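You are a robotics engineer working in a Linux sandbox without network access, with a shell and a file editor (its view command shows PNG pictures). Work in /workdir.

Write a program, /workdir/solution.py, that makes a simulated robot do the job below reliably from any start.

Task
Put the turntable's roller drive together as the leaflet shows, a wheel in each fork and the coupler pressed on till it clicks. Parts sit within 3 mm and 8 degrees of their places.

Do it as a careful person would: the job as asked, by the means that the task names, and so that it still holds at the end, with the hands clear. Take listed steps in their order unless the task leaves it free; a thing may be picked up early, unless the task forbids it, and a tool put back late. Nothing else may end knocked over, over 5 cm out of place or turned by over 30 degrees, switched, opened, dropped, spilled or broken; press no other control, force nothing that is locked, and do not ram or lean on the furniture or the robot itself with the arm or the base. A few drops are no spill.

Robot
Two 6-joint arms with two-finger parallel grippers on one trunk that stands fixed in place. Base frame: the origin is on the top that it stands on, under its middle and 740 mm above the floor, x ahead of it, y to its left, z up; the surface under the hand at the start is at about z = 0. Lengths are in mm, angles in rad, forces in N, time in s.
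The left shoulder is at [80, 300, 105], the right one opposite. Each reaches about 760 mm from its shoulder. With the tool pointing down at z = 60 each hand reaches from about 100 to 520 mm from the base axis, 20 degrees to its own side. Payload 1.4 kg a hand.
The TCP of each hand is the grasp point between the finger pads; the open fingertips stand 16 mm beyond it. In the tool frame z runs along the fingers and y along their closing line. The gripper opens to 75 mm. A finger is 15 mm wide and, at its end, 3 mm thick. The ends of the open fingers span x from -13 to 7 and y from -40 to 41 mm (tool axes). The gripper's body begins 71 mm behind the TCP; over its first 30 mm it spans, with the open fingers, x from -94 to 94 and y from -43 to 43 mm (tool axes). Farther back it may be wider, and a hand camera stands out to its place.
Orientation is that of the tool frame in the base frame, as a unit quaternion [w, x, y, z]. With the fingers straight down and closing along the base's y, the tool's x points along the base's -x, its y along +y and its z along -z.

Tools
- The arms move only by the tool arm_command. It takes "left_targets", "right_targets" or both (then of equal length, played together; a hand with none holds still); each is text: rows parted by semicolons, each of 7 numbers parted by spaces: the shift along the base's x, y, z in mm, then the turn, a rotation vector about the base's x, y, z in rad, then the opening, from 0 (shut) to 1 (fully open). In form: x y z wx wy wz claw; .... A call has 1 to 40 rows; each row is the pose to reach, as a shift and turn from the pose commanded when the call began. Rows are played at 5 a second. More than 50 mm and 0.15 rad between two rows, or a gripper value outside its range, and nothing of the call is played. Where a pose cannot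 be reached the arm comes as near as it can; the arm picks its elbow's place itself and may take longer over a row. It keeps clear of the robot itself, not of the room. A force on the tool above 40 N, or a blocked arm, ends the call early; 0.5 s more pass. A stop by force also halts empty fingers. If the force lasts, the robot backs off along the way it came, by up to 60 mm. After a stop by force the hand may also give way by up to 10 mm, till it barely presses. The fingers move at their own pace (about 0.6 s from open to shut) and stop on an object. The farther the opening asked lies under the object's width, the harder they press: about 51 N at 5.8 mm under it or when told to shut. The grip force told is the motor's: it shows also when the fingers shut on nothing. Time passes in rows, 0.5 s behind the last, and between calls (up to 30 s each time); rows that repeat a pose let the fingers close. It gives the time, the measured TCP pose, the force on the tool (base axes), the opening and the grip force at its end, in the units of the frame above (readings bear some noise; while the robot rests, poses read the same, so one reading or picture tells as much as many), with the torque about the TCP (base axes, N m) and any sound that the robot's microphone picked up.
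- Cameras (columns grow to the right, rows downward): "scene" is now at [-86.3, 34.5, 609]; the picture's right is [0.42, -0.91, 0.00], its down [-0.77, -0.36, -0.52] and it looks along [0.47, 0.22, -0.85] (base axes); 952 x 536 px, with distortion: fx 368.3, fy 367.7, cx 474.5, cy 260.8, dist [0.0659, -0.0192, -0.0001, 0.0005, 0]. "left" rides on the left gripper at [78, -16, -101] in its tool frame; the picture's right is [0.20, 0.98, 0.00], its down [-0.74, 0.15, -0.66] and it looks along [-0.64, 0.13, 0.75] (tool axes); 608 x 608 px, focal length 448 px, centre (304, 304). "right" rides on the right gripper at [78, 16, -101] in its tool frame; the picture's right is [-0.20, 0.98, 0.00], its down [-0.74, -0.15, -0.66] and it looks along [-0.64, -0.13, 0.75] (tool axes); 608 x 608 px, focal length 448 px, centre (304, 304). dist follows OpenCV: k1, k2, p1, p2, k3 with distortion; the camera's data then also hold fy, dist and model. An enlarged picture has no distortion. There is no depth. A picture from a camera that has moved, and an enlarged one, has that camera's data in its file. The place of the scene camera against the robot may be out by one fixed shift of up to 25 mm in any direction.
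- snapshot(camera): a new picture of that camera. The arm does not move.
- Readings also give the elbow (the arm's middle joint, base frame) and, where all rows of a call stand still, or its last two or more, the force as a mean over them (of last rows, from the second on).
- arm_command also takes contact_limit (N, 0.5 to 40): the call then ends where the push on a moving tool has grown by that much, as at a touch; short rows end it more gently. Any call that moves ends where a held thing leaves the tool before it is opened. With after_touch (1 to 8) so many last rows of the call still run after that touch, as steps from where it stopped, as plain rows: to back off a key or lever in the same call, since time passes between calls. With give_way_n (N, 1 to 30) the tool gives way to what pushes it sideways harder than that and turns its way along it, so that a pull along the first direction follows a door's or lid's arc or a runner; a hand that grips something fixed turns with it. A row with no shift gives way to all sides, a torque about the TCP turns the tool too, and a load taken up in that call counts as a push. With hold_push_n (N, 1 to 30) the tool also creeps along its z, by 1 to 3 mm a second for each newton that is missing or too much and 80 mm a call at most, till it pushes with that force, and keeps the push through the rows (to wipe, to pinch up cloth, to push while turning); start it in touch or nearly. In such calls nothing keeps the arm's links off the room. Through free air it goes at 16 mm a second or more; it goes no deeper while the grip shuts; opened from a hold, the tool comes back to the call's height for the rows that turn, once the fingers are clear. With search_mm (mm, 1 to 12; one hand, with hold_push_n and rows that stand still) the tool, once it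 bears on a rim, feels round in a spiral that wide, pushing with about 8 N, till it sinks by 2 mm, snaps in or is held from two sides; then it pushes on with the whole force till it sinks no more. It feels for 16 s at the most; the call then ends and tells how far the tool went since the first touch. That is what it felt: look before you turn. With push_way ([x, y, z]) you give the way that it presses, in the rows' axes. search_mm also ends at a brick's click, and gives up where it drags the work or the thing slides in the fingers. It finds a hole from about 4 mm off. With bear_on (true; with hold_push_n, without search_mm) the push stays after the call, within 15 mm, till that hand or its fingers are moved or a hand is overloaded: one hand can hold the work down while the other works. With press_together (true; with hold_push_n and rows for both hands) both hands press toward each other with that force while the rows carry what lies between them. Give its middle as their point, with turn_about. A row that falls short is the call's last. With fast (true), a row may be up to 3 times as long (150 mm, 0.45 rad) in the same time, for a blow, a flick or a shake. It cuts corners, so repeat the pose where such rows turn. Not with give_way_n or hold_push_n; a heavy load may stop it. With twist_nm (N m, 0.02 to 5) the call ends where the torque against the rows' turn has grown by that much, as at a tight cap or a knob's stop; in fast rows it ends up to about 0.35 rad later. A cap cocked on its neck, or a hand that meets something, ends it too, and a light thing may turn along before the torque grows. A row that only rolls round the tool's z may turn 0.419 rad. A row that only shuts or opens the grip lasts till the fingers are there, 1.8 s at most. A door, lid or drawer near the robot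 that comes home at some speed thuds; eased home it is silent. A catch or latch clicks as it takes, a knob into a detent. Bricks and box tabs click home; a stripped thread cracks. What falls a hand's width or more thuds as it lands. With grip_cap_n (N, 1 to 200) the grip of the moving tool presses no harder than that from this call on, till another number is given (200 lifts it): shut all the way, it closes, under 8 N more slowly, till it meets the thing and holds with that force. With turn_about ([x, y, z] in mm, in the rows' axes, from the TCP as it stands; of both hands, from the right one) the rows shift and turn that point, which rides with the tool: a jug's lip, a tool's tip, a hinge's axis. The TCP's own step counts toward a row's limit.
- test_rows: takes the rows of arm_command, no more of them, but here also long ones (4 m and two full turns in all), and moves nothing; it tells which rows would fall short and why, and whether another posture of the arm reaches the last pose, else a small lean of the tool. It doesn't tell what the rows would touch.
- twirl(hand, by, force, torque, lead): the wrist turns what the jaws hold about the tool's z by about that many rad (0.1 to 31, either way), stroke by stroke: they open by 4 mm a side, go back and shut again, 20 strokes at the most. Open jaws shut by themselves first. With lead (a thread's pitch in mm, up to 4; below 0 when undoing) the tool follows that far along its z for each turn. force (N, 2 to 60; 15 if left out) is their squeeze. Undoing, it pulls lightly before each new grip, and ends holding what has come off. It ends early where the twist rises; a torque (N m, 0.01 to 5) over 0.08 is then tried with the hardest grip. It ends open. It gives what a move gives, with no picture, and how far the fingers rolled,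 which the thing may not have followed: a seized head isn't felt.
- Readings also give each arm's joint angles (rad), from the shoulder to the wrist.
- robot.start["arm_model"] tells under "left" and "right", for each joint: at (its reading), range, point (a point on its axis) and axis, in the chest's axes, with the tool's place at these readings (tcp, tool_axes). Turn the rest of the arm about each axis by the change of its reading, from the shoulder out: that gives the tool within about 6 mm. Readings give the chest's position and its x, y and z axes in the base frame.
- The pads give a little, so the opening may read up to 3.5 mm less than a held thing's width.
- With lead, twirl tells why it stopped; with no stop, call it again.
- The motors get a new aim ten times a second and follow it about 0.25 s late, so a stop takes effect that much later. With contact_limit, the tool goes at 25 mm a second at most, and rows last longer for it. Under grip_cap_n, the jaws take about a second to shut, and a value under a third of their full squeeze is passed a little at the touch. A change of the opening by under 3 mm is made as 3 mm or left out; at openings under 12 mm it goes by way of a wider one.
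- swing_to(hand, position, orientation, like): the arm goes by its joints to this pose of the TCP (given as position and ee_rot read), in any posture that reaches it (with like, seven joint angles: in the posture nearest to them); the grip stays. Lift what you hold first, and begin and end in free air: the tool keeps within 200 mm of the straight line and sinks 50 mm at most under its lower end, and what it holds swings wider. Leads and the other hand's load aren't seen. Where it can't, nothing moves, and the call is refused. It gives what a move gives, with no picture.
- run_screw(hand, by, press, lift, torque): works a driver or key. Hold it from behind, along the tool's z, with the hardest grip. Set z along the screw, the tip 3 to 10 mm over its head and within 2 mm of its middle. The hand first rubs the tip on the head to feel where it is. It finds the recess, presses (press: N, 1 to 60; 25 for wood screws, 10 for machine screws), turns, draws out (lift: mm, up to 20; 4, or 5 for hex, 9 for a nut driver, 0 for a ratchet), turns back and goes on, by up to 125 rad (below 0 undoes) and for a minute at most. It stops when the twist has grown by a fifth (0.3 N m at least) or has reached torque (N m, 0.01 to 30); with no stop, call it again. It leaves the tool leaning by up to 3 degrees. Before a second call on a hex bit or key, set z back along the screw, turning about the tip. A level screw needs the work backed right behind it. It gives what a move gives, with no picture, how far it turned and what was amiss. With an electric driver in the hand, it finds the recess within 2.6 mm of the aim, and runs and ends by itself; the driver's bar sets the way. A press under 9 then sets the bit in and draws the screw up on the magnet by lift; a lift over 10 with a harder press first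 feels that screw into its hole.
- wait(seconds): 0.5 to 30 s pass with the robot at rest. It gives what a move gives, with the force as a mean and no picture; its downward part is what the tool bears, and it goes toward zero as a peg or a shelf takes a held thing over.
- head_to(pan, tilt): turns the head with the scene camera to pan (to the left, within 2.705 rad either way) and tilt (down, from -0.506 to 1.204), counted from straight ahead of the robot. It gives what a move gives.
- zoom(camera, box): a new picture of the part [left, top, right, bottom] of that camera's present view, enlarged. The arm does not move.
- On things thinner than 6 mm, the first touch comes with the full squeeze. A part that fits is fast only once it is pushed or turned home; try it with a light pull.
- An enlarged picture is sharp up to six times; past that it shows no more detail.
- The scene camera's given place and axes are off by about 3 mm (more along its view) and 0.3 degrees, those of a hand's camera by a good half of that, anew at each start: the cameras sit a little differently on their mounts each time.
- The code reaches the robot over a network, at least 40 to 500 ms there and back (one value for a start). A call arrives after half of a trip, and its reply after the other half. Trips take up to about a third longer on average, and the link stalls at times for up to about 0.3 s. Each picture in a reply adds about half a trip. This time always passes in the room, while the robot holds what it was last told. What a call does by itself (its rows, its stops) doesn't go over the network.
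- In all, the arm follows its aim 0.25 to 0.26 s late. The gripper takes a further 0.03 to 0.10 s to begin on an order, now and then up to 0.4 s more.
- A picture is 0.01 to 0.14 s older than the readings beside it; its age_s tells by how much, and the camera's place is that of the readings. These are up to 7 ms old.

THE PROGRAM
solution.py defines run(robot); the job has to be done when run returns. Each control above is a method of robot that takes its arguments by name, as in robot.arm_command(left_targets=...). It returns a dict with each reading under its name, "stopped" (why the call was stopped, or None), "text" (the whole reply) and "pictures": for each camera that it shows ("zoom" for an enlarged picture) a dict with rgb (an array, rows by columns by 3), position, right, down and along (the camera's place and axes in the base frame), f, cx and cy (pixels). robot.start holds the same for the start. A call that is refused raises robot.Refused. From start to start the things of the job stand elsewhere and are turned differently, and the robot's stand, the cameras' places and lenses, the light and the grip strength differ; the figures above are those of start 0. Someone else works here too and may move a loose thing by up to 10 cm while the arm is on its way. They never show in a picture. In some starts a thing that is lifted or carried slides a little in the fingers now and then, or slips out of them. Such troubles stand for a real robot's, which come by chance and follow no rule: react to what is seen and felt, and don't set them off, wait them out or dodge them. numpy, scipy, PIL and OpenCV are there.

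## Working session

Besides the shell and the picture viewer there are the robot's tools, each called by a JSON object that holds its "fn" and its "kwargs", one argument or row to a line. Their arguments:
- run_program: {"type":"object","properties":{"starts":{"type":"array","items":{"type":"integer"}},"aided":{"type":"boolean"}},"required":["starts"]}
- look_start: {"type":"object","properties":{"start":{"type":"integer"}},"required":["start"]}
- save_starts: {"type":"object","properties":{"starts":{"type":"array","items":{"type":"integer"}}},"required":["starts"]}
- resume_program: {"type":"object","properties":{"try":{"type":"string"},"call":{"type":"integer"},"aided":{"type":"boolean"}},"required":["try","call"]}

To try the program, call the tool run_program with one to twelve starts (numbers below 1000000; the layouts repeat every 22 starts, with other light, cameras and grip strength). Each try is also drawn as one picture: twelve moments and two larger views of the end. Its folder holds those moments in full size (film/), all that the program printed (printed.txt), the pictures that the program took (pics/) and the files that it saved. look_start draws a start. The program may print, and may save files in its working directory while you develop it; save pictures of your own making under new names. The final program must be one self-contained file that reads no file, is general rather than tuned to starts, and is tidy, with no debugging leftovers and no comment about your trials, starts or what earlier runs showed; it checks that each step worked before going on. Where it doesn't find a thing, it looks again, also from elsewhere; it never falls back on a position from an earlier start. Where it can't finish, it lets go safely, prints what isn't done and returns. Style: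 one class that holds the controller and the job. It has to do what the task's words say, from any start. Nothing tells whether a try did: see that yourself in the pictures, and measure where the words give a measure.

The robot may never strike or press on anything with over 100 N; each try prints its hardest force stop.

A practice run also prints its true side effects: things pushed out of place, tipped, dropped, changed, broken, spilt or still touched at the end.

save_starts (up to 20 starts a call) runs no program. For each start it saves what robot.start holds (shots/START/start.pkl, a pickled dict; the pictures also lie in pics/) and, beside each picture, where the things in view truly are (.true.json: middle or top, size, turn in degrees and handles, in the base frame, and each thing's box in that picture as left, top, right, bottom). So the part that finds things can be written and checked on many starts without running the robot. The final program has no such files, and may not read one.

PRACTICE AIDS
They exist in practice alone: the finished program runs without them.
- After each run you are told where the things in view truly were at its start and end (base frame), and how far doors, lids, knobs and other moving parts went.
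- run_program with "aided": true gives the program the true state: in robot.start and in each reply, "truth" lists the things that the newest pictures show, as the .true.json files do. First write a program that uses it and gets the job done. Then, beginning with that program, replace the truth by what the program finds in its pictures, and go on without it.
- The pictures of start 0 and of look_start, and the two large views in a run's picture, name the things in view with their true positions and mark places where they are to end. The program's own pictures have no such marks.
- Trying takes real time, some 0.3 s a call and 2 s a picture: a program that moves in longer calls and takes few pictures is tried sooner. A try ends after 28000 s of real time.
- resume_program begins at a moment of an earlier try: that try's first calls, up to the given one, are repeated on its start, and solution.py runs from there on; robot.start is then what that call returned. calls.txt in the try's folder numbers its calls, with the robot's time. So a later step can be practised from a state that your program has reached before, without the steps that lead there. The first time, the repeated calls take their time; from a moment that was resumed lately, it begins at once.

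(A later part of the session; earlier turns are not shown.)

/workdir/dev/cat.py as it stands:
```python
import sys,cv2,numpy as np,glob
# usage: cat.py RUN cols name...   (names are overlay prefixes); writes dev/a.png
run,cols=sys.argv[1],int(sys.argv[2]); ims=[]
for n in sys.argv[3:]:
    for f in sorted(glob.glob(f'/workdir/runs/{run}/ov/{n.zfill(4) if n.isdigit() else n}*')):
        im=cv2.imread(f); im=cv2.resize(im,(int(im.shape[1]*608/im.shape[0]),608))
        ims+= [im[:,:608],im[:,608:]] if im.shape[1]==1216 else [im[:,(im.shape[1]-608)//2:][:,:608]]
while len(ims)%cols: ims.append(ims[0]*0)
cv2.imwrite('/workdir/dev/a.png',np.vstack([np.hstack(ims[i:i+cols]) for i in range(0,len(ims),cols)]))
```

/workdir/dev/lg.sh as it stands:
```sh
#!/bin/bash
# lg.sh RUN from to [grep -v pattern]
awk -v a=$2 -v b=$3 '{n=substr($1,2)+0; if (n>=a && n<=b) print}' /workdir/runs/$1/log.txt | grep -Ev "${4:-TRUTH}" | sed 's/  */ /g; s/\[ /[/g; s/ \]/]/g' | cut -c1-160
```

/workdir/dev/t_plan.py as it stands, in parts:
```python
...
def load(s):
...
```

View /workdir/dev/a.png

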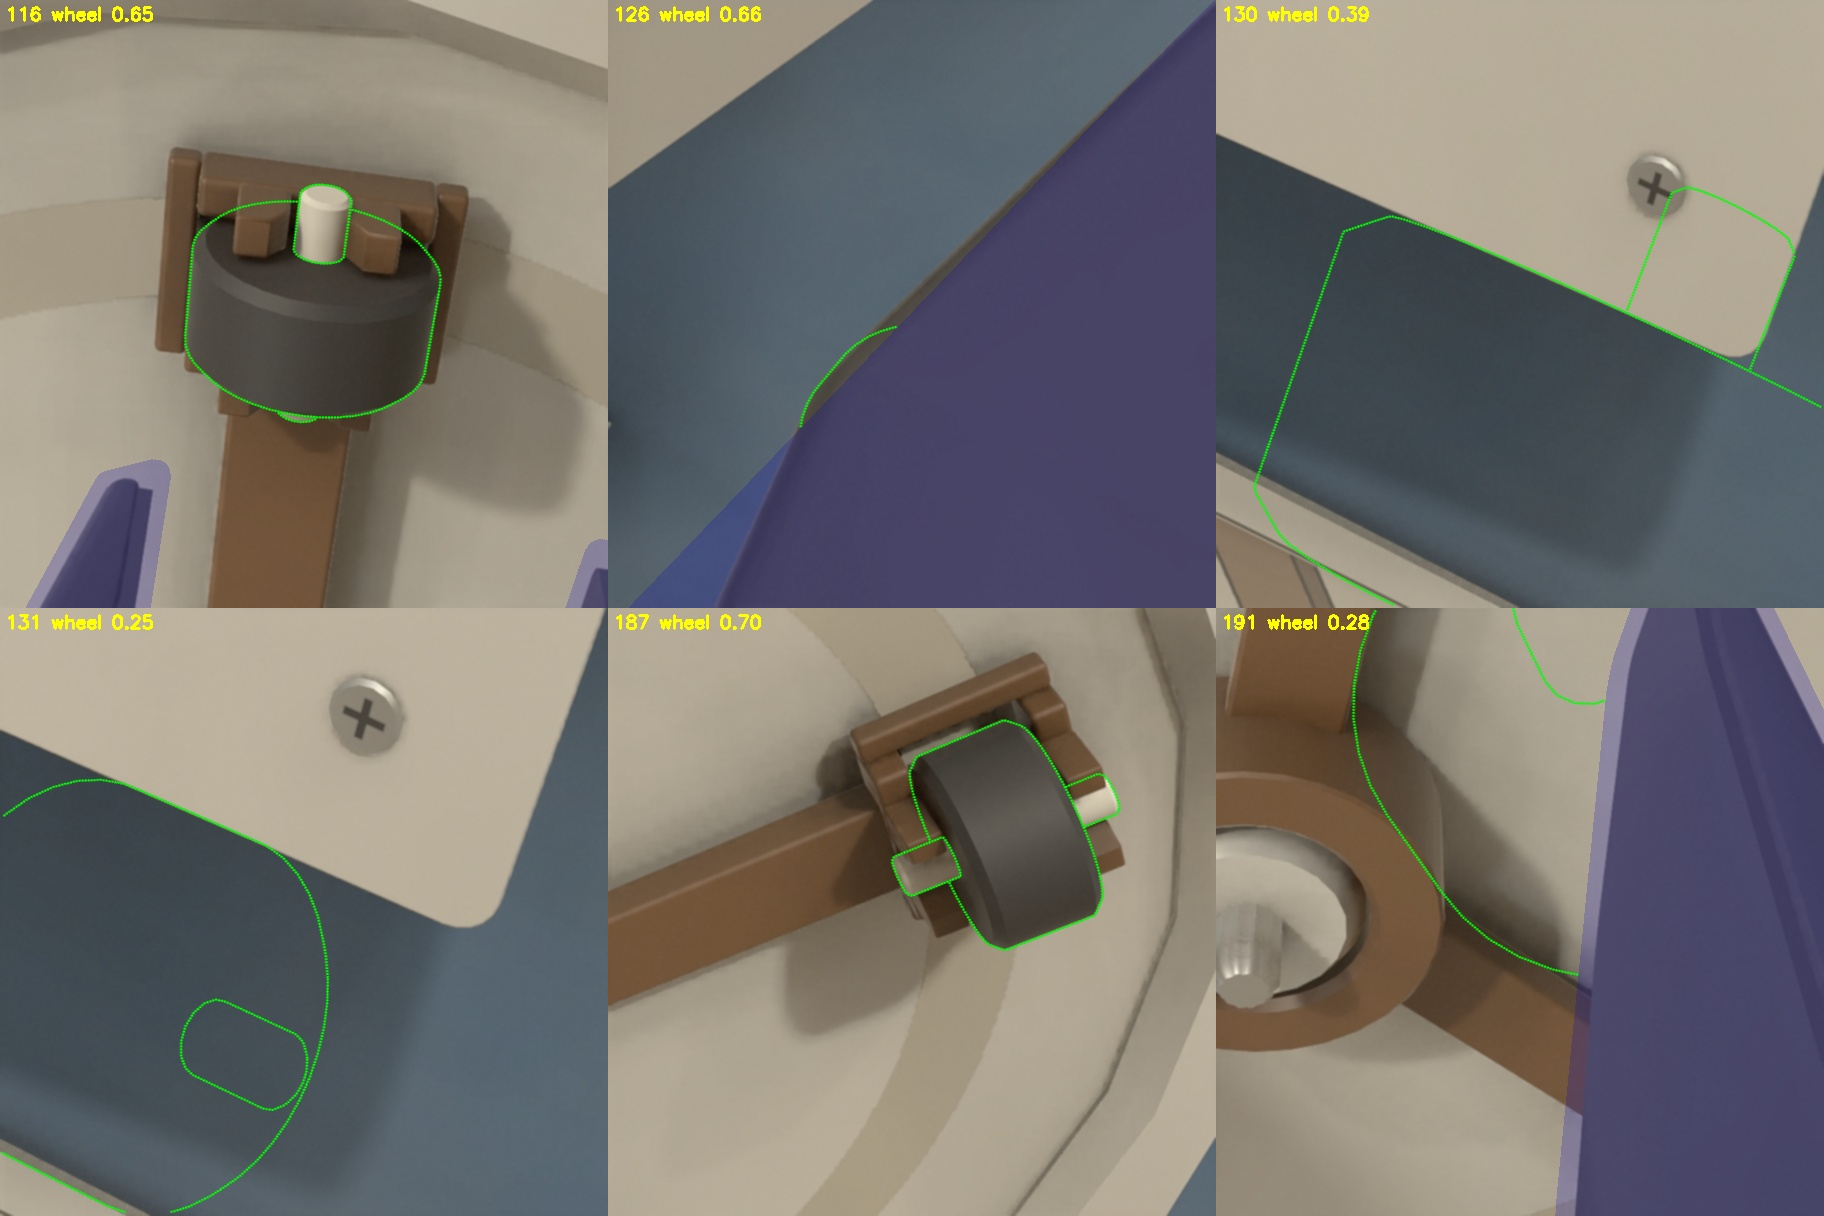

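```bash
cd /workdir; dev/lg.sh 015_start3 0 2000 'fit |bias|plan ' | grep -v "TRUTH" | head -190; ls runs/015_start3
```

```text
[0 0s] park left -0.5156620156177408
[2 4s] follow l [248.89 297.55 115.19] err [-0.5 -0.75 1.69] dq [0. -5. -3. 5. -4. 2.] F [1.4, 0.3, 0.9] w 75.0
[2 4s] park right 0.5156620156177408
[4 8s] follow r [251.38 -302.93 114.02] err [1.99 -1.22 0.52] dq [-8. 5. -7. -1. -4. -7.] F [2.6, 1.2, 1.3] w 75.0
[4 8s] let_go
[4 8s] find_plinth
[6 12s] follow l [295. 268.71 120.97] err [-1.56 0.31 2.47] dq [-1. -11. 0. 5. -2. -3.] F [-1.8, 1.1, -0.2] w 75.0
[6 12s] calibrate left
[9 12s] fetch roller guide 
[9 12s] find roller guide
[14 12s] park right 0
[14 12s] park left 50
[15 21s] follow l [181.02 445.12 113.07] err [-0.69 -0.04 -0.43] dq [-1. -5. 5. -3. 1. -0.] F [1.7, 0.5, 0.7] w 75.0
[17 21s] pick left roller guide 
[18 23s] grip left 53.9 -> 54.0 0.0
[19 27s] follow l [258.32 563.13 66.54] err [0.47 -2.74 2.19] dq [5. -15. 12. -3. -2. 2.] F [-0.9, -0.1, -1.1] w 54.0
[21 27s] !! TROUBLE in pick the roller guide is no longer where it was seen
[21 27s] let_go
[22 30s] follow l [258.02 561.61 103.84] err [-0.29 -1.51 -2.68] dq [2. 2. 9. -3. 0. -0.] F [0.6, 0.0, -1.9] w 54.0
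[22 30s] fetch roller guide 
[22 30s] find roller guide
[27 30s] park right 0
[27 30s] park left 50
[28 36s] follow l [182.26 445.13 114.1] err [0.56 -0.04 0.6] dq [4. 0. -3. 2. 1. -0.] F [1.6, 0.5, 1.0] w 54.0
[30 36s] pick left roller guide 
[31 38s] grip left 53.9 -> 54.0 0.1
[32 40s] follow l [195.87 508.11 64.65] err [-2.22 2.87 0.34] dq [-11. -1. -1. -3. 0. -12.] F [-0.5, -2.6, -0.5] w 54.0
[34 40s] descend left 
[35 40s] AIM [-4.58 1.98 47.06] [-0.02 -0.02 -0.38]
[36 43s] follow l [195.96 507.45 37.25] err [-0.03 1.15 0.55] dq [-2. -3. -0. -3. -0. -6.] F [0.2, -0.4, 0.8] w 54.0
[37 43s] AIM [-1.95 1.78 23.39] [0.42 -0.31 0.08]
[38 44s] follow l [196.04 505.49 14.63] err [-0.26 0.89 0.62] dq [-2. 2. -5. 4. 0. -3.] F [0.1, 0.5, 0.8] w 54.0
[39 44s] AIM [-0.95 0.02 0.74] [-0.05 -0.32 -0.24]
[40 46s] grip left 0 -> 38.9 21.5
[41 47s] follow l [195.73 501.26 54.82] err [-0.58 -2.49 -0.49] dq [3. -4. 7. 2. 0. 3.] F [-0.4, 0.9, -0.9] w 38.9
[42 47s] held [0.25 0.05 11.62] [-0.11 -0.08 -10.09] skew 0.1
[42 47s] insert roller guide 0
[43 54s] follow l [311.59 261.35 96.95] err [-0.7 -2.8 -0.44] dq [5. -6. 8. -7. -8. 4.] F [0.3, -0.5, -0.7] w 38.9
[43 54s] descend left 
[45 54s] held [0.31 0.05 11.54] [-0.16 -0.06 -10.12] skew 0.2
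[45 54s] AIM [3.03 -4.22 52.39] [0.02 -0.98 -1.64]
[46 55s] follow l [318.91 264.83 79.62] err [-0.47 0.78 0.89] dq [-3. -8. 5. -2. -2. -3.] F [-0.1, 0.3, 0.7] w 38.9
[48 55s] held [0.29 0.05 11.56] [-0.19 -0.07 -10.13] skew 0.2
[48 55s] AIM [0.46 -1.07 33.35] [0.09 -0.54 -0.45]
[49 56s] follow l [319.82 265.71 65.97] err [0.28 -0.47 0.03] dq [3. -2. 1. -3. 3. 1.] F [1.4, -0.3, 0.5] w 38.9
[51 56s] held [0.3 0.04 11.54] [-0.21 -0.08 -10.13] skew 0.2
[51 56s] AIM [-0.18 -0.41 18.81] [0.17 -0.24 -0.05]
[52 62s] ease l err [-0.04 -0.15 0.69] dq [0. -4. 1. -1. -1. 0.] trim [0. -4. 0. 0. 0. 0.] F [0.3, -0.6, 0.2]
[53 63s] follow l [320. 265.83 46.34] err [-0.17 -0.56 0.25] dq [3. -3. 2. -2. 1. 0.] F [0.8, -0.2, 1.1] w 38.9
[55 63s] held [0.37 0.13 11.5] [-0.02 -0.08 -10.06] skew 0.1
[55 63s] release left
[56 65s] grip left 49.9 -> 50.0 0.1
[57 66s] follow l [319.37 266.22 95.08] err [-0.29 0.04 0.44] dq [-0. 3. -4. 5. -0. -0.] F [0.9, 0.5, -0.6] w 50.0
[59 66s] SEATED roller guide 0 True
[59 66s] let_go
[59 66s] fetch wheel 
[59 66s] find wheel
[61 66s] pick left wheel 
[62 69s] grip left 36 -> 35.9 0.0
[63 74s] follow l [369.39 -122.64 66.23] err [-0.71 -0.75 5.01] dq [3. -9. -3. 3. 2. -2.] F [0.7, -0.4, 0.6] w 35.9
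[65 74s] descend left 
[66 74s] AIM [-1.77 -5.78 56.99] [-0.29 0.01 -2.71]
[67 77s] follow l [382.26 -125.63 38.35] err [0.36 0.93 5.12] dq [-3. -14. 7. -1. -4. -4.] F [-0.7, 0.6, -0.3] w 35.9
[68 81s] ease l err [1.11 0.68 0.33] dq [1. -3. 5. 1. 1. -1.] trim [0. -4. 0. 0. 0. 0.] F [1.9, -3.5, 1.2]
[69 81s] AIM [-4.05 -4.88 21.71] [0.19 -0.08 -0.32]
[70 82s] follow l [382.67 -125.89 11.13] err [0.27 -0.97 0.14] dq [1. 8. -16. 9. -0. 2.] F [1.9, -2.2, 0.0] w 35.9
[71 82s] AIM [0.74 -1.34 -0.58] [0. 0.36 -0.01]
[72 84s] grip left 0 -> 20.8 21.5
[73 86s] follow l [383.05 -126.85 58.42] err [0.44 -1.03 5.86] dq [0. -2. -17. 10. -2. -2.] F [-4.0, 4.1, -1.5] w 20.8
[74 86s] held [-0.3 0.12 11.11] [-0.01 15.05 0.09] skew 15.0
[74 86s] insert wheel 0
[75 94s] follow l [397.26 259.96 92.91] err [0.08 0.2 -1.72] dq [-1. 3. 3. -3. -0. 3.] F [-0.5, -0.2, 0.1] w 20.8
[75 94s] descend left 
[77 94s] held [-0.37 0.14 11.18] [-0.02 14.79 0.12] skew 14.8
[77 94s] AIM [-10.94 1.45 47.82] [0.29 0.14 0.23]
[78 95s] follow l [399.21 259.62 73.85] err [1.07 -0.2 3.4] dq [2. -6. -5. 3. 4. 1.] F [0.7, 0.4, 2.0] w 20.8
[79 99s] ease l err [0.17 0.94 1.08] dq [-2. -2. -1. 4. 2. 1.] trim [-1. -3. -2. -1. -0. 0.] F [1.3, 0.5, -0.4]
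[81 99s] held [-0.3 0.14 11.1] [-0. 15. 0.02] skew 15.0
[81 99s] AIM [-7.18 0.27 26.5] [0.14 0.18 0.22]
[82 100s] follow l [396.6 260.46 60.72] err [-0.93 -0.32 -0.14] dq [0. -4. 5. -2. -2. -1.] F [1.7, 0.3, 0.3] w 20.8
[83 104s] ease l err [-0.44 -0.57 0.6] dq [2. -4. 2. -3. 1. -1.] trim [0. -2. -2. -2. -2. -0.] F [-1.3, -0.8, 0.6]
[85 104s] held [-0.31 0.16 11.1] [0.02 14.86 -0.16] skew 14.9
[85 104s] AIM [-5.02 -0.41 16.31] [-0.15 -0.44 0.09]
[86 107s] ease l err [0.39 0.34 -0.05] dq [-3. -0. 1. 0. -3. 0.] trim [-1. 0. -3. -1. -2. 0.] F [-0.7, 0.2, -0.7]
[88 107s] held [-0.2 0.13 10.93] [0.01 14.91 -0.09] skew 14.9
[88 107s] AIM [-3.52 0.94 15.95] [-0.12 0.21 0.15]
[89 111s] ease l err [0.65 -0.15 -1.11] dq [1. 6. -2. 3. 1. 1.] trim [0. 0. -3. -1. -0. 0.] F [0.2, -0.5, 0.1]
[91 111s] held [-0.09 0.13 10.78] [0.02 14.97 -0.17] skew 15.0
[91 111s] AIM [-3.59 -0.13 15.15] [0.1 0.37 -0.01]
[92 114s] ease l err [0.2 0.5 -0.12] dq [-3. -2. 3. -3. -3. 1.] trim [0. -2. -2. -3. -1. -1.] F [1.0, 0.2, 0.5]
[94 114s] held [-0.18 0.14 10.91] [0.02 14.92 -0.14] skew 14.9
[94 114s] AIM [-3.71 0.31 15.07] [-0.1 -0. 0.1]
[95 120s] ease l err [-0.7 -0.3 -0.37] dq [0. 0. 1. -4. -2. -2.] trim [2. -1. -4. -1. 0. -1.] F [-0.2, -0.3, -0.3]
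[96 121s] follow l [398.24 260.51 49.1] err [0.96 0.29 5.73] dq [-2. -9. -12. 14. -2. -2.] F [-1.7, 0.5, 6.3] w 20.8
[98 121s] held [-0.28 0.1 11.08] [-0.05 14.99 0.41] skew 15.0
[99 122s] follow l [397.86 258.83 62.06] err [0.58 -1.39 0.2] dq [4. 4. -6. 4. 0. -1.] F [-0.8, 0.8, -1.5] w 20.8
[99 122s] descend left 
[101 122s] held [-0.18 0.11 10.97] [-0.02 15.2 0.16] skew 15.2
[101 122s] AIM [-6.11 0.45 15.93] [-0.02 0.39 0.]
[102 124s] follow l [396.7 256.89 70.2] err [0.66 -1.4 -0.23] dq [3. 8. -9. 6. -2. 0.] F [0.3, -0.3, -1.8] w 20.8
[104 124s] held [-0.3 0.15 11.12] [0. 14.99 -0.03] skew 15.0
[104 124s] AIM [-7.36 -1.38 24.61] [-0.11 0.14 -0.06]
[105 125s] follow l [397.94 258.47 62.14] err [1.91 0.19 1.2] dq [-1. -1. -3. -4. 0. 0.] F [1.5, -0.9, 0.0] w 20.8
[106 128s] ease l err [-0.38 -0.35 -0.15] dq [1. 1. -1. -1. 0. 2.] trim [2. -1. -4. -1. 0. -1.] F [0.1, -0.2, -0.9]
[108 128s] held [-0.24 0.13 11.02] [-0.01 14.99 0.06] skew 15.0
[108 128s] AIM [-5.14 -1.79 16.15] [0.03 -0.13 -0.27]
[109 132s] ease l err [0.29 -0.65 0.77] dq [3. -4. 3. -1. 1. -1.] trim [1. -2. -3. -1. 0. -2.] F [-0.6, -0.2, -0.8]
[111 132s] held [-0.22 0.12 11.] [-0.01 15.03 0.08] skew 15.0
[111 132s] AIM [-3.58 -0.51 16.68] [0.04 -0.06 -0.15]
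[112 136s] ease l err [1.2 -0.04 0.83] dq [0. -4. 3. 2. -1. -4.] trim [-0. 0. -5. -1. -0. -1.] F [-1.0, 0.4, 1.0]
[114 136s] held [-0.22 0.12 11.] [-0.01 14.99 0.1] skew 15.0
[114 136s] AIM [-3.45 0.92 17.01] [0.08 -0.1 -0.2]
[115 140s] ease l err [-1.95 -0.19 -1.03] dq [1. 6. -5. -3. 2. 3.] trim [-0. 3. -6. -2. 0. 0.] F [0.3, -1.2, -0.6]
[117 140s] held [-0.22 0.13 11.] [-0.01 15.01 0.04] skew 15.0
[117 140s] AIM [-5.67 -0.65 15.19] [0. -0.03 0.18]
[118 144s] ease l err [1.76 -0.41 0.48] dq [1. -3. 4. 3. -1. 1.] trim [-1. -0. -4. -0. -1. -1.] F [-0.5, -0.3, 1.2]
[120 144s] held [-0.22 0.17 10.98] [0.04 14.97 -0.27] skew 15.0
[120 144s] AIM [-2.95 -0.26 16.11] [-0.17 0.14 0.33]
[121 147s] ease l err [-0.27 0.72 0.49] dq [-1. -1. -1. 1. 2. -1.] trim [-1. 1. -6. -2. -0. -2.] F [-2.0, 0.8, -1.9]
[123 147s] held [-0.24 0.14 11.03] [0.01 14.99 -0.06] skew 15.0
[123 147s] AIM [-4.7 0.83 16.59] [0.14 -0.11 -0.18]
[124 153s] ease l err [0.86 -0.04 -0.11] dq [-0. -0. 2. 1. -1. -1.] trim [-1. 2. -5. -2. -1. -1.] F [-1.3, 0.1, -0.7]
[125 154s] follow l [397.66 258.47 44.68] err [1.59 -0.25 1.36] dq [-0. -4. 0. -6. -1. -1.] F [0.3, 0.4, 0.3] w 20.8
[127 154s] held [-1.4 0.27 12.18] [-0.08 11.33 0.82] skew 11.4
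[127 154s] release left
[128 156s] grip left 32 -> 31.7 0.1
[129 158s] follow l [398.23 257.43 88.76] err [1.04 -0.49 -2.43] dq [0. 7. 1. -6. -2. 0.] F [-0.5, -0.2, -1.8] w 31.7
[131 158s] SEATED wheel 0 True
[131 158s] let_go
[131 158s] fetch wheel 
[131 158s] find wheel
[133 158s] pick left wheel 
[134 160s] grip left 36 -> 35.7 0.0
[135 166s] follow l [252.36 67.43 61.45] err [0.37 0.65 0.41] dq [-4. -5. 4. -3. -4. -4.] F [1.2, -0.6, 0.2] w 35.7
[137 166s] descend left 
[138 166s] AIM [5.91 3.22 50.65] [-0.34 0.13 -1.49]
[139 168s] follow l [259.48 63.34 33.55] err [1.68 -0.66 0.62] dq [-1. -0. -3. -3. 0. -6.] F [-1.2, -0.2, 1.6] w 35.7
[140 168s] AIM [0.61 -1.43 23.2] [-0.25 -0. -0.62]
[141 169s] follow l [261.58 63.51 10.39] err [1.47 -1.19 -0.22] dq [-1. -1. 2. -9. -2. -3.] F [0.4, -0.5, 0.9] w 35.7
[142 169s] AIM [-1.81 -1.16 -0.38] [-0.48 -0.27 -0.15]
[143 173s] ease l err [-0.26 0.1 -0.48] dq [-1. 1. 1. -2. -1. 0.] trim [-1. 2. -5. -2. -1. -1.] F [0.5, -0.4, -0.4]
[144 173s] AIM [-0.61 0.43 -0.8] [-0.06 0.02 0.14]
[145 175s] grip left 0 -> 21.0 23.0
[146 176s] follow l [260.87 64.02 51.81] err [1.05 -0.52 -0.55] dq [0. 4. -3. -2. 2. -0.] F [0.9, 0.1, -1.2] w 21.0
[147 176s] held [1.05 0.17 10.61] [-0. 0.07 0.13] skew 0.1
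[147 176s] insert wheel 1
[149 186s] follow l [286.3 339.94 94.85] err [2.32 1.9 0.71] dq [-4. 4. -6. -3. 5. -3.] F [0.5, -0.6, -0.6] w 21.0
[149 186s] descend left 
[151 186s] held [0.84 0.23 10.97] [-0. 0.03 0.09] skew 0.1
[151 186s] AIM [-2.92 2.44 48.3] [0.05 -0.46 0.14]
[152 188s] follow l [282.29 341.79 71.33] err [1.28 0.64 0.59] dq [-2. 2. -4. -1. 1. -2.] F [-0.3, 0.3, 0.5] w 21.0
[154 188s] held [0.99 0.18 10.73] [-0. 0.05 0.2] skew 0.2
[154 188s] AIM [-0.65 2.07 27.58] [0.1 -0.41 -0.37]
[155 190s] follow l [281.47 341.62 61.51] err [0.58 0.1 0.76] dq [-3. -1. -3. 2. -3. -6.] F [0.4, 0.9, 1.3] w 21.0
[157 190s] held [1.07 0.04 10.93] [-0.02 2.43 1.11] skew 2.7
[157 190s] AIM [-0.47 0.17 16.84] [2. 0.97 -1.12]
[158 195s] ease l err [-0.44 0.77 1.16] dq [0. 0. -5. 3. 0. -0.] trim [-0. 1. -6. -1. -1. -1.] F [-0.5, 0.4, -0.1]
[159 196s] follow l [283.06 341.21 45.64] err [1.72 -0.2 2.13] dq [1. -0. -9. 5. 0. -0.] F [-0.9, -0.3, 2.7] w 21.0
[161 196s] held [0.76 0.1 10.66] [0.03 -3.4 1.11] skew 3.6
[161 196s] !! TROUBLE in insert the roller guide is not where it was put
[161 196s] let_go
[161 196s] set_down left
[164 207s] follow l [280.36 78.76 51.76] err [0.34 -1.01 1.61] dq [1. -4. -3. 0. -0. 1.] F [0.8, 0.5, 0.6] w 21.0
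[165 208s] follow l [280.46 78.13 21.03] err [0.44 -1.64 0.89] dq [1. -5. 1. -5. -2. 1.] F [-0.2, 0.8, 1.3] w 21.0
[166 209s] follow l [281.25 77.74 8.78] err [1.23 -2.03 1.63] dq [-0. -3. -5. -1. -2. 1.] F [-0.3, -1.2, 3.5] w 21.0
[166 209s] release left
[167 211s] grip left 32 -> 31.9 0.0
[168 212s] follow l [281.85 77.09 53.91] err [0.61 -1.05 -2.01] dq [-0. 8. -3. -3. -2. -2.] F [-0.6, -0.5, -0.8] w 31.9
[168 212s] fetch wheel 
[168 212s] find wheel
[170 212s] pick left wheel 
[171 214s] grip left 36 -> 35.9 0.1
[172 223s] follow l [86.88 41.46 61.88] err [0.23 -1.11 0.8] dq [2. -0. -3. -1. 1. 0.] F [1.1, -2.7, 0.5] w 35.9
[175 225s] follow l [90.2 35.18 63.98] err [0.82 -0.9 1.18] dq [-3. -2. -2. -2. -2. -5.] F [-0.9, 2.0, -0.8] w 35.9
[177 225s] descend left 
[178 225s] AIM [8.23 6.52 50.62] [-0.52 0.35 -0.]
[179 227s] follow l [89.3 35.86 36.18] err [0.11 -1.85 2.58] dq [1. -1. -10. 6. -3. -3.] F [0.8, -0.1, 0.5] w 35.9
[180 227s] AIM [4.44 3.22 24.1] [-0.2 -0. -0.18]
[181 228s] follow l [89.22 35.14 13.21] err [0.01 -2.19 1.89] dq [3. 1. -9. 5. -1. 5.] F [0.9, -0.5, 1.2] w 35.9
[182 232s] ease l err [0.47 0.15 0.55] dq [3. -1. -2. 3. 2. 3.] trim [-0. 1. -6. -1. -1. -1.] F [0.1, 0.6, -0.2]
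[183 232s] AIM [0.86 -1. 0.23] [-0.06 0.03 -0.02]
[184 234s] grip left 0 -> 21.0 21.4
[185 235s] follow l [88.53 36.2 53.97] err [-0.4 -0.15 -0.05] dq [3. -1. 1. -2. 2. -0.] F [0.4, -0.6, -0.5] w 21.0
[186 235s] held [-0.35 0.18 11.67] [0.01 -7.42 0.23] skew 7.4
[186 235s] insert wheel 1
[188 247s] follow l [283.53 342.34 95.87] err [2.64 -0.14 0.29] dq [-2. 4. -6. -5. -3. 1.] F [1.6, -0.7, 0.6] w 21.0
[188 247s] descend left 
[190 247s] held [-0.51 0.21 11.94] [0.02 -7.53 0.31] skew 7.5
[190 247s] AIM [4.31 4.27 51.56] [-0.38 -0.69 -0.95]
[191 249s] follow l [281.21 341.94 72.1] err [1.36 -0.54 0.63] dq [0. -1. -3. -1. -3. -5.] F [0.6, 0.2, 1.0] w 21.0
calls.txt
cams.pkl
film
film.png
log.txt
moves.pkl
ov
pics
printed.txt
solution.py
```

```bash
cd /workdir; grep TRUTH runs/015_start1/log.txt | grep -n "whe\[1" | head; grep -c TRUTH runs/015_start1/log.txt; ls runs/015_start1; cat runs/015_start1/printed.txt | head -30; ls shots/1 shots/1/pics; python - <<'E'
import json,glob
for s in range(22):
    th={}
    for f in glob.glob(f'/workdir/shots/{s}/pics/*.true.json'):
        d=json.load(open(f)); d=d['things'] if isinstance(d,dict) else d
        for t in d: th[(t['name'],tuple(int(x) for x in t['centre']))]=t['yaw']
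    print(s,' '.join('%s(%d,%d)'%(k[0].split()[-1][:3],k[1][0],k[1][1]) for k in sorted(th)))
E
```

```text
46
calls.txt
cams.pkl
film
film.png
log.txt
moves.pkl
ov
pics
printed.txt
solution.py
roller guide 0 support 0.8208955223880597 [-0.04 -0.37 -0.2  -0.17  0.06 -0.08]
wheel 0 support 0.5617529880478087 [-0.23  0.31 -0.24  8.69 -1.06  0.59]
wheel 1 support 0.6532258064516129 [-0.14 -0.44 -0.6   9.04  0.06  0.06]
the wheel is no longer where it was seen
the wheel is no longer where it was seen
dev stop
shots/1:
pics
start.pkl

shots/1/pics:
000_left.json
000_left.png
000_left.true.json
000_right.json
000_right.png
000_right.true.json
000_scene.json
000_scene.png
000_scene.true.json
0 cou(-15,126) lea(514,340) gui(229,569) pli(242,268) whe(104,40) whe(315,70) whe(317,15) res(182,-35)
1 cou(394,78) gui(353,619) pli(323,360) whe(206,163) whe(308,21) res(232,15)
2 cou(95,-428) lea(575,-94) gui(221,85) pli(265,-218) whe(94,-538) whe(317,-509) whe(362,-496) res(232,-485)
3 cou(285,-46) lea(588,300) gui(247,548) pli(315,259) whe(88,36) whe(255,60) whe(373,-129) res(232,-85)
4 cou(434,-180) lea(596,154) gui(124,484) pli(295,224) whe(103,102) whe(164,70) whe(435,77) res(232,-85)
5 cou(278,67) lea(595,199) gui(264,528) pli(278,264) whe(149,54) whe(281,-205) whe(329,37) res(232,-85)
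6 cou(487,-280) lea(609,-65) gui(200,84) pli(319,-170) whe(399,-317) whe(555,-363) res(507,-462)
7 cou(331,-38) lea(600,214) gui(351,542) pli(329,248) whe(221,79) whe(292,-165) whe(331,82) res(232,-85)
8 cou(-41,96) lea(551,288) gui(201,563) pli(241,236) whe(83,94) whe(122,-3) whe(330,0) res(182,-35)
9 cou(105,81) lea(587,248) gui(263,525) pli(332,201) whe(80,146) whe(141,8) whe(430,-50) res(232,-85)
10 cou(648,-404) lea(570,-93) gui(183,51) pli(302,-223) whe(417,-569) whe(436,-321) whe(588,-367) res(507,-462)
11 cou(152,77) lea(552,380) gui(259,500) pli(296,248) whe(327,-1) whe(340,67) whe(457,67) res(232,15)
12 cou(340,26) lea(591,382) gui(232,621) pli(341,291) whe(118,86) whe(131,-41) whe(347,94) res(232,15)
13 cou(189,131) lea(575,327) gui(284,572) pli(317,285) whe(184,63) whe(296,15) whe(308,59) res(232,15)
14 cou(227,-208) lea(602,217) gui(351,455) pli(353,203) whe(182,113) whe(398,32) whe(463,20) res(232,-85)
15 cou(171,91) lea(595,418) gui(343,609) pli(278,327) whe(133,-36) whe(375,165) whe(433,94) res(232,15)
16 cou(353,-52) lea(593,285) gui(305,518) pli(302,268) whe(167,101) whe(330,44) whe(421,-19) res(229,14)
17 cou(79,-43) lea(595,122) gui(305,420) pli(341,122) whe(148,-137) whe(227,-321) whe(342,-150) res(232,-185)
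18 cou(103,55) lea(532,319) gui(161,532) pli(263,278) whe(36,95) whe(326,100) whe(354,19) res(182,-35)
19 cou(322,-57) lea(548,212) gui(311,432) pli(267,170) whe(89,-146) whe(131,-16) whe(272,6) res(182,-135)
20 cou(311,-29) lea(514,302) gui(150,552) pli(235,281) whe(99,-81) whe(150,81) whe(175,-147) res(232,-85)
21 cou(136,114) lea(554,338) gui(310,643) pli(289,331) whe(52,158) whe(163,-15) whe(310,166) res(232,15)
```

```bash
cd /workdir; dev/lg.sh 015_start3 15 21 XXX;  dev/lg.sh 015_start3 155 161 XXX; dev/lg.sh 015_start3 191 300 'bias|plan'; python dev/cat.py 015_start3 3 17 21 0157_w 0161_g 0161_w
```

```text
[15 21s] follow l [181.02 445.12 113.07] err [-0.69 -0.04 -0.43] dq [-1. -5. 5. -3. 1. -0.] F [1.7, 0.5, 0.7] w 75.0
[16 21s] TRUTH pli[315, 259, 30]-98/0 gui[247, 548, 8]101/0 whe[88, 36, 11]41/0 whe[373, -129, 11]-4/0 whe[255, 60, 11]-4/0 cou[285, -46, 9]-101/0
[17 21s] fit roller guide 0.85 [255.76 562.4 17.24] h72.5 t[0.06 -1.11] moved [-3.24 -2.1 4.24] [1.11 0.04 2.46]
[17 21s] plan left cost 3.7 lean 1 q [-0.94 0.39 1.54 1.19 1.58 0.15]
[17 21s] plan right cost inf lean 46 q [1.36 1.21 0.56 0.62 1.68 0.17]
[17 21s] pick left roller guide 
[18 23s] grip left 53.9 -> 54.0 0.0
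[18 23s] plan left cost 3.7 lean 1 q [-0.94 0.39 1.54 1.19 1.58 0.15]
[19 27s] follow l [258.32 563.13 66.54] err [0.47 -2.74 2.19] dq [5. -15. 12. -3. -2. 2.] F [-0.9, -0.1, -1.1] w 54.0
[20 27s] TRUTH pli[315, 259, 30]-98/0 gui[185, 491, 8]101/0 whe[88, 36, 11]41/0 whe[373, -129, 11]-4/0 whe[255, 60, 11]-4/0 cou[285, -46, 9]-101/0
[21 27s] !! TROUBLE in pick the roller guide is no longer where it was seen
[21 27s] let_go
[155 190s] follow l [281.47 341.62 61.51] err [0.58 0.1 0.76] dq [-3. -1. -3. 2. -3. -6.] F [0.4, 0.9, 1.3] w 21.0
[156 190s] TRUTH pli[315, 259, 30]-98/0 gui[309, 274, 42]24/0 whe[88, 36, 11]41/0 whe[396, 250, 45]-6/12 whe[283, 333, 63]-67/1 cou[285, -46, 9]-101/0
[156 190s] fit plinth 0.89 [315.39 269.43 34.24] h-6.0 t[0.01 0.03] moved [0.55 -0.36 0.29] [-0.03 -0.09 -0.12]
[156 190s] bias [-0.64 0.18 -0.08 0.55 2.69 -0.51] plinth [315.33 269.54 34.06] h-5.9 t[0.02 0.01]
[157 190s] fit wheel 0.78 [281.19 342.25 61.92] h-65.6 t[-2.67 -3.64] moved [-0.16 0.01 -0.2] [3.84 -2.63 -0.98]
[157 190s] held [1.07 0.04 10.93] [-0.02 2.43 1.11] skew 2.7
[157 190s] fit roller guide 0.72 [315.54 269.8 47.06] h-4.5 t[0.02 0.01] moved [-0.18 0.17 0.] [0. 0. 0.13]
[157 190s] AIM [-0.47 0.17 16.84] [2. 0.97 -1.12]
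[158 195s] ease l err [-0.44 0.77 1.16] dq [0. 0. -5. 3. 0. -0.] trim [-0. 1. -6. -1. -1. -1.] F [-0.5, 0.4, -0.1]
[159 196s] follow l [283.06 341.21 45.64] err [1.72 -0.2 2.13] dq [1. -0. -9. 5. 0. -0.] F [-0.9, -0.3, 2.7] w 21.0
[160 196s] TRUTH pli[315, 259, 30]-98/0 gui[309, 274, 42]23/2 whe[88, 36, 11]41/0 whe[395, 249, 46]-6/4 whe[285, 333, 47]-65/3 cou[285, -46, 9]-101/0
[160 196s] fit plinth 0.74 [315.22 269.64 34.4] h-6.2 t[0.08 -0.18] moved [-0.11 0.1 0.34] [0.2 0.06 -0.26]
[160 196s] bias [-0.61 0.2 -0.02 0.47 2.61 -0.58] plinth [315.16 269.21 34.13] h-6.3 t[0.08 -0.1]
[161 196s] fit wheel 0.78 [283.08 341.16 46.09] h-64.7 t[-6.17 3.67] moved [0.19 -0.24 0.29] [-3.62 -5.97 0.19]
[161 196s] held [0.76 0.1 10.66] [0.03 -3.4 1.11] skew 3.6
[161 196s] fit roller guide 0.43 [314.32 269.77 47.13] h-5.4 t[0.08 -0.1] moved [-1.06 0.33 0.] [-0. 0. -0.52]
[161 196s] !! TROUBLE in insert the roller guide is not where it was put
[161 196s] let_go
[161 196s] set_down left
[191 249s] follow l [281.21 341.94 72.1] err [1.36 -0.54 0.63] dq [0. -1. -3. -1. -3. -5.] F [0.6, 0.2, 1.0] w 21.0
[192 249s] TRUTH pli[315, 259, 30]-98/0 gui[309, 274, 42]24/0 whe[284, 332, 73]-66/14 whe[396, 251, 45]-6/0 whe[279, 74, 11]-61/0 cou[285, -46, 9]-101/0
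[192 249s] fit plinth 0.92 [315.23 269.22 33.7] h-5.8 t[-0.05 -0.03] moved [-0.15 -0.78 -0.13] [-0.03 -0.03 -0.07]
[193 249s] fit wheel 0.77 [282.15 340.89 71.08] h-63.0 t[-4.79 -0.66] moved [0.37 -0.2 -0.65] [0.75 -4.51 1.1]
[193 249s] held [-0.93 0.45 12.54] [-0.06 -8.86 -0.73] skew 8.9
[193 249s] fit roller guide 0.62 [315.55 269.12 46.92] h-3.9 t[-0.04 -0.01] moved [-0.01 0.01 -0.] [0. 0. -0.02]
[193 249s] AIM [3.28 1.55 25.94] [-1.29 -0.96 0.85]
[194 250s] follow l [280.56 342.33 62.58] err [1.14 0.49 -0.08] dq [-5. 1. -2. -3. -3. -2.] F [1.0, 1.0, 0.1] w 21.0
[195 253s] ease l err [-0.51 1.23 -0.4] dq [-3. 3. -2. -3. -3. -6.] trim [-2. 2. -4. -2. -2. -2.] F [1.1, -0.6, -0.7]
[196 253s] TRUTH pli[315, 259, 30]-98/0 gui[309, 274, 42]24/0 whe[284, 333, 62]-67/14 whe[396, 251, 45]-6/0 whe[279, 74, 11]-61/0 cou[285, -46, 9]-101/0
[196 253s] fit plinth 0.92 [314.72 268.61 34.29] h-6.0 t[-0.01 0.11] moved [-0.39 -0.47 0.36] [-0.12 0.03 -0.12]
[197 253s] fit wheel 0.84 [281.28 341.36 61.22] h-64.9 t[-2.27 -2.23] moved [-0.28 0.12 0.42] [2.38 -2.19 -0.94]
[197 253s] held [-0.64 0.25 12.16] [0.01 -7.66 0.19] skew 7.7
[197 253s] fit roller guide 0.67 [315.2 268.92 47.06] h-3.9 t[0.01 0.05] moved [0.06 -0.01 -0.] [0. 0. 0.04]
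[197 253s] AIM [2.17 1.41 16.1] [0.95 0.57 -0.97]
[198 257s] ease l err [-0.77 0.17 0.16] dq [3. 3. -2. 1. 0. -2.] trim [-0. 0. -3. -1. -1. 0.] F [-0.6, -0.4, -0.5]
[199 257s] TRUTH pli[315, 259, 30]-98/0 gui[309, 274, 42]24/0 whe[283, 332, 63]-66/14 whe[396, 251, 45]-6/0 whe[279, 74, 11]-61/0 cou[285, -46, 9]-101/0
[199 257s] fit plinth 0.92 [314.71 268.65 33.69] h-6.0 t[0.14 -0.08] moved [0.03 -0.22 -0.37] [0.14 0.13 -0.06]
[200 257s] fit wheel 0.85 [280.81 340.06 62.06] h-64.3 t[-2.68 -1.39] moved [-0.11 0.11 0.33] [1.49 -2.69 -0.07]
[200 257s] held [-0.45 0.19 11.86] [0.02 -7.5 0.25] skew 7.5
[200 257s] fit roller guide 0.70 [315.67 268.59 46.98] h-3.9 t[0.04 -0.04] moved [0.01 0.07 0.] [0. -0. 0.03]
[200 257s] AIM [1.81 0.1 16.91] [0.02 0.05 -0.32]
[201 263s] ease l err [-0.41 1.14 0.48] dq [-2. -1. -2. -2. -2. -2.] trim [-2. -1. -2. -2. -1. 1.] F [-0.6, 0.7, -0.2]
[202 264s] follow l [280.92 341.13 46.35] err [0.95 0.01 1.81] dq [-2. -3. -6. 4. -2. 2.] F [2.4, -0.7, 3.2] w 21.0
[203 264s] TRUTH pli[315, 259, 30]-98/0 gui[309, 274, 42]25/2 whe[283, 332, 47]-65/14 whe[396, 252, 46]-5/5 whe[279, 74, 11]-61/0 cou[285, -46, 9]-101/0
[203 264s] fit plinth 0.89 [315.5 268.85 33.94] h-5.8 t[-0.15 0.23] moved [0.36 0.36 -0.04] [-0.27 -0.19 0.11]
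[204 264s] fit wheel 0.65 [281.27 340.72 45.79] h-63.4 t[-3.04 -0.59] moved [0.16 -0.11 -0.26] [0.53 -2.89 0.39]
[204 264s] fit wheel 0.66 [281.49 340.77 45.3] h-61.9 t[-4.8 -4.63] moved [2.08 -3.45 -3.96] [-13.25 -13.86 0.56]
[204 264s] held [-0.77 0.5 12.56] [-0.08 -5.63 -1.59] skew 5.9
[204 264s] fit roller guide 0.35 [316.4 268.09 46.93] h-3.3 t[-0.08 0.12] moved [0.8 -1.33 0.] [-0. 0. 0.54]
[204 264s] !! TROUBLE in insert the roller guide is not where it was put
[204 264s] END real 319 s, cpu 27
```

View /workdir/dev/a.png

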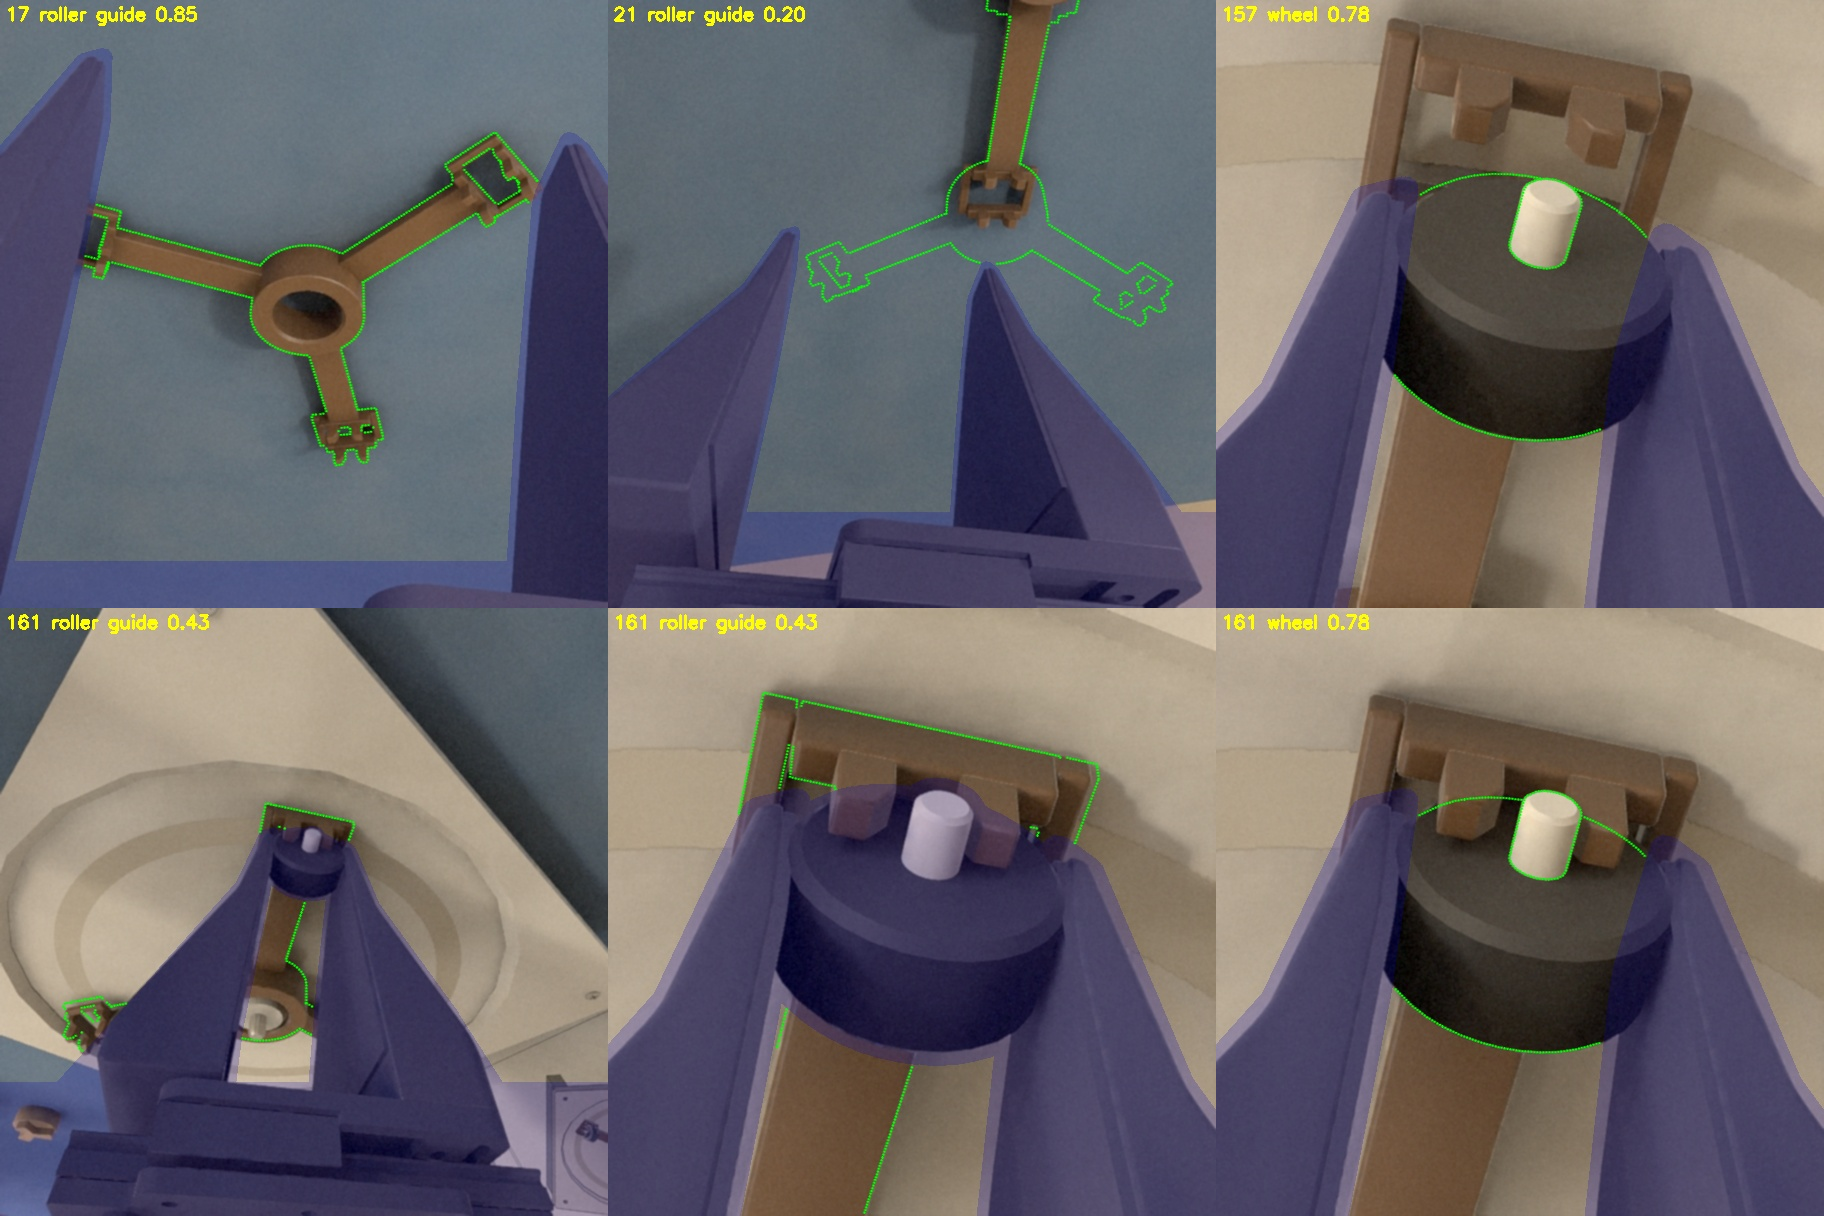

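```bash
cd /workdir; dev/lg.sh 015_start3 92 99 'bias|plan'; python dev/cat.py 015_start3 3 0094_w 0098_w 0127_w 0131_w 0101_w 0123_w
```

```text
[92 114s] ease l err [0.2 0.5 -0.12] dq [-3. -2. 3. -3. -3. 1.] trim [0. -2. -2. -3. -1. -1.] F [1.0, 0.2, 0.5]
[93 114s] TRUTH pli[315, 259, 30]-98/0 gui[309, 275, 42]23/0 whe[88, 36, 11]41/0 whe[395, 249, 61]-8/1 whe[255, 60, 11]-4/0 cou[285, -46, 9]-101/0
[93 114s] fit plinth 0.86 [318.3 266.95 34.52] h-5.6 t[-0.11 0.08] moved [0.32 0.06 0.54] [-0.07 -0.12 0.06]
[94 114s] fit wheel 0.82 [397.52 260.66 60.63] h-5.3 t[0.01 0.46] moved [0.12 0. -0.11] [-0.32 -0.03 -0.03]
[94 114s] held [-0.18 0.14 10.91] [0.02 14.92 -0.14] skew 14.9
[94 114s] fit roller guide 0.90 [318.19 267.82 47.09] h-5.4 t[-0.01 0.04] moved [0.01 0.06 -0.] [-0. -0. -0.03]
[94 114s] AIM [-3.71 0.31 15.07] [-0.1 -0. 0.1]
[95 120s] ease l err [-0.7 -0.3 -0.37] dq [0. 0. 1. -4. -2. -2.] trim [2. -1. -4. -1. 0. -1.] F [-0.2, -0.3, -0.3]
[96 121s] follow l [398.24 260.51 49.1] err [0.96 0.29 5.73] dq [-2. -9. -12. 14. -2. -2.] F [-1.7, 0.5, 6.3] w 20.8
[97 121s] TRUTH pli[315, 259, 30]-98/0 gui[310, 274, 43]22/2 whe[88, 36, 11]41/0 whe[396, 249, 51]-8/1 whe[255, 60, 11]-4/0 cou[285, -46, 9]-101/0
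[97 121s] fit plinth 0.85 [317.85 267.59 33.15] h-5.5 t[0.1 -0.05] moved [-0.11 0.45 -0.94] [0.08 0.11 0.11]
[98 121s] fit wheel 0.82 [399.1 260.5 50.54] h-5.9 t[-0.78 -2.97] moved [0.14 -0.05 -0.14] [3.16 -0.24 -0.5]
[98 121s] held [-0.28 0.1 11.08] [-0.05 14.99 0.41] skew 15.0
[98 121s] fit roller guide 0.68 [316.93 267.7 46.82] h-5.6 t[-0.01 -0.02] moved [-1.39 -0.48 -0.] [0. 0. -0.3]
[98 121s] fit roller guide 0.68 [316.93 267.7 46.82] h-5.6 t[-0.01 -0.02] moved [-1.39 -0.48 -0.] [-0. -0. 2.7]
[99 122s] follow l [397.86 258.83 62.06] err [0.58 -1.39 0.2] dq [4. 4. -6. 4. 0. -1.] F [-0.8, 0.8, -1.5] w 20.8
[99 122s] descend left 
```

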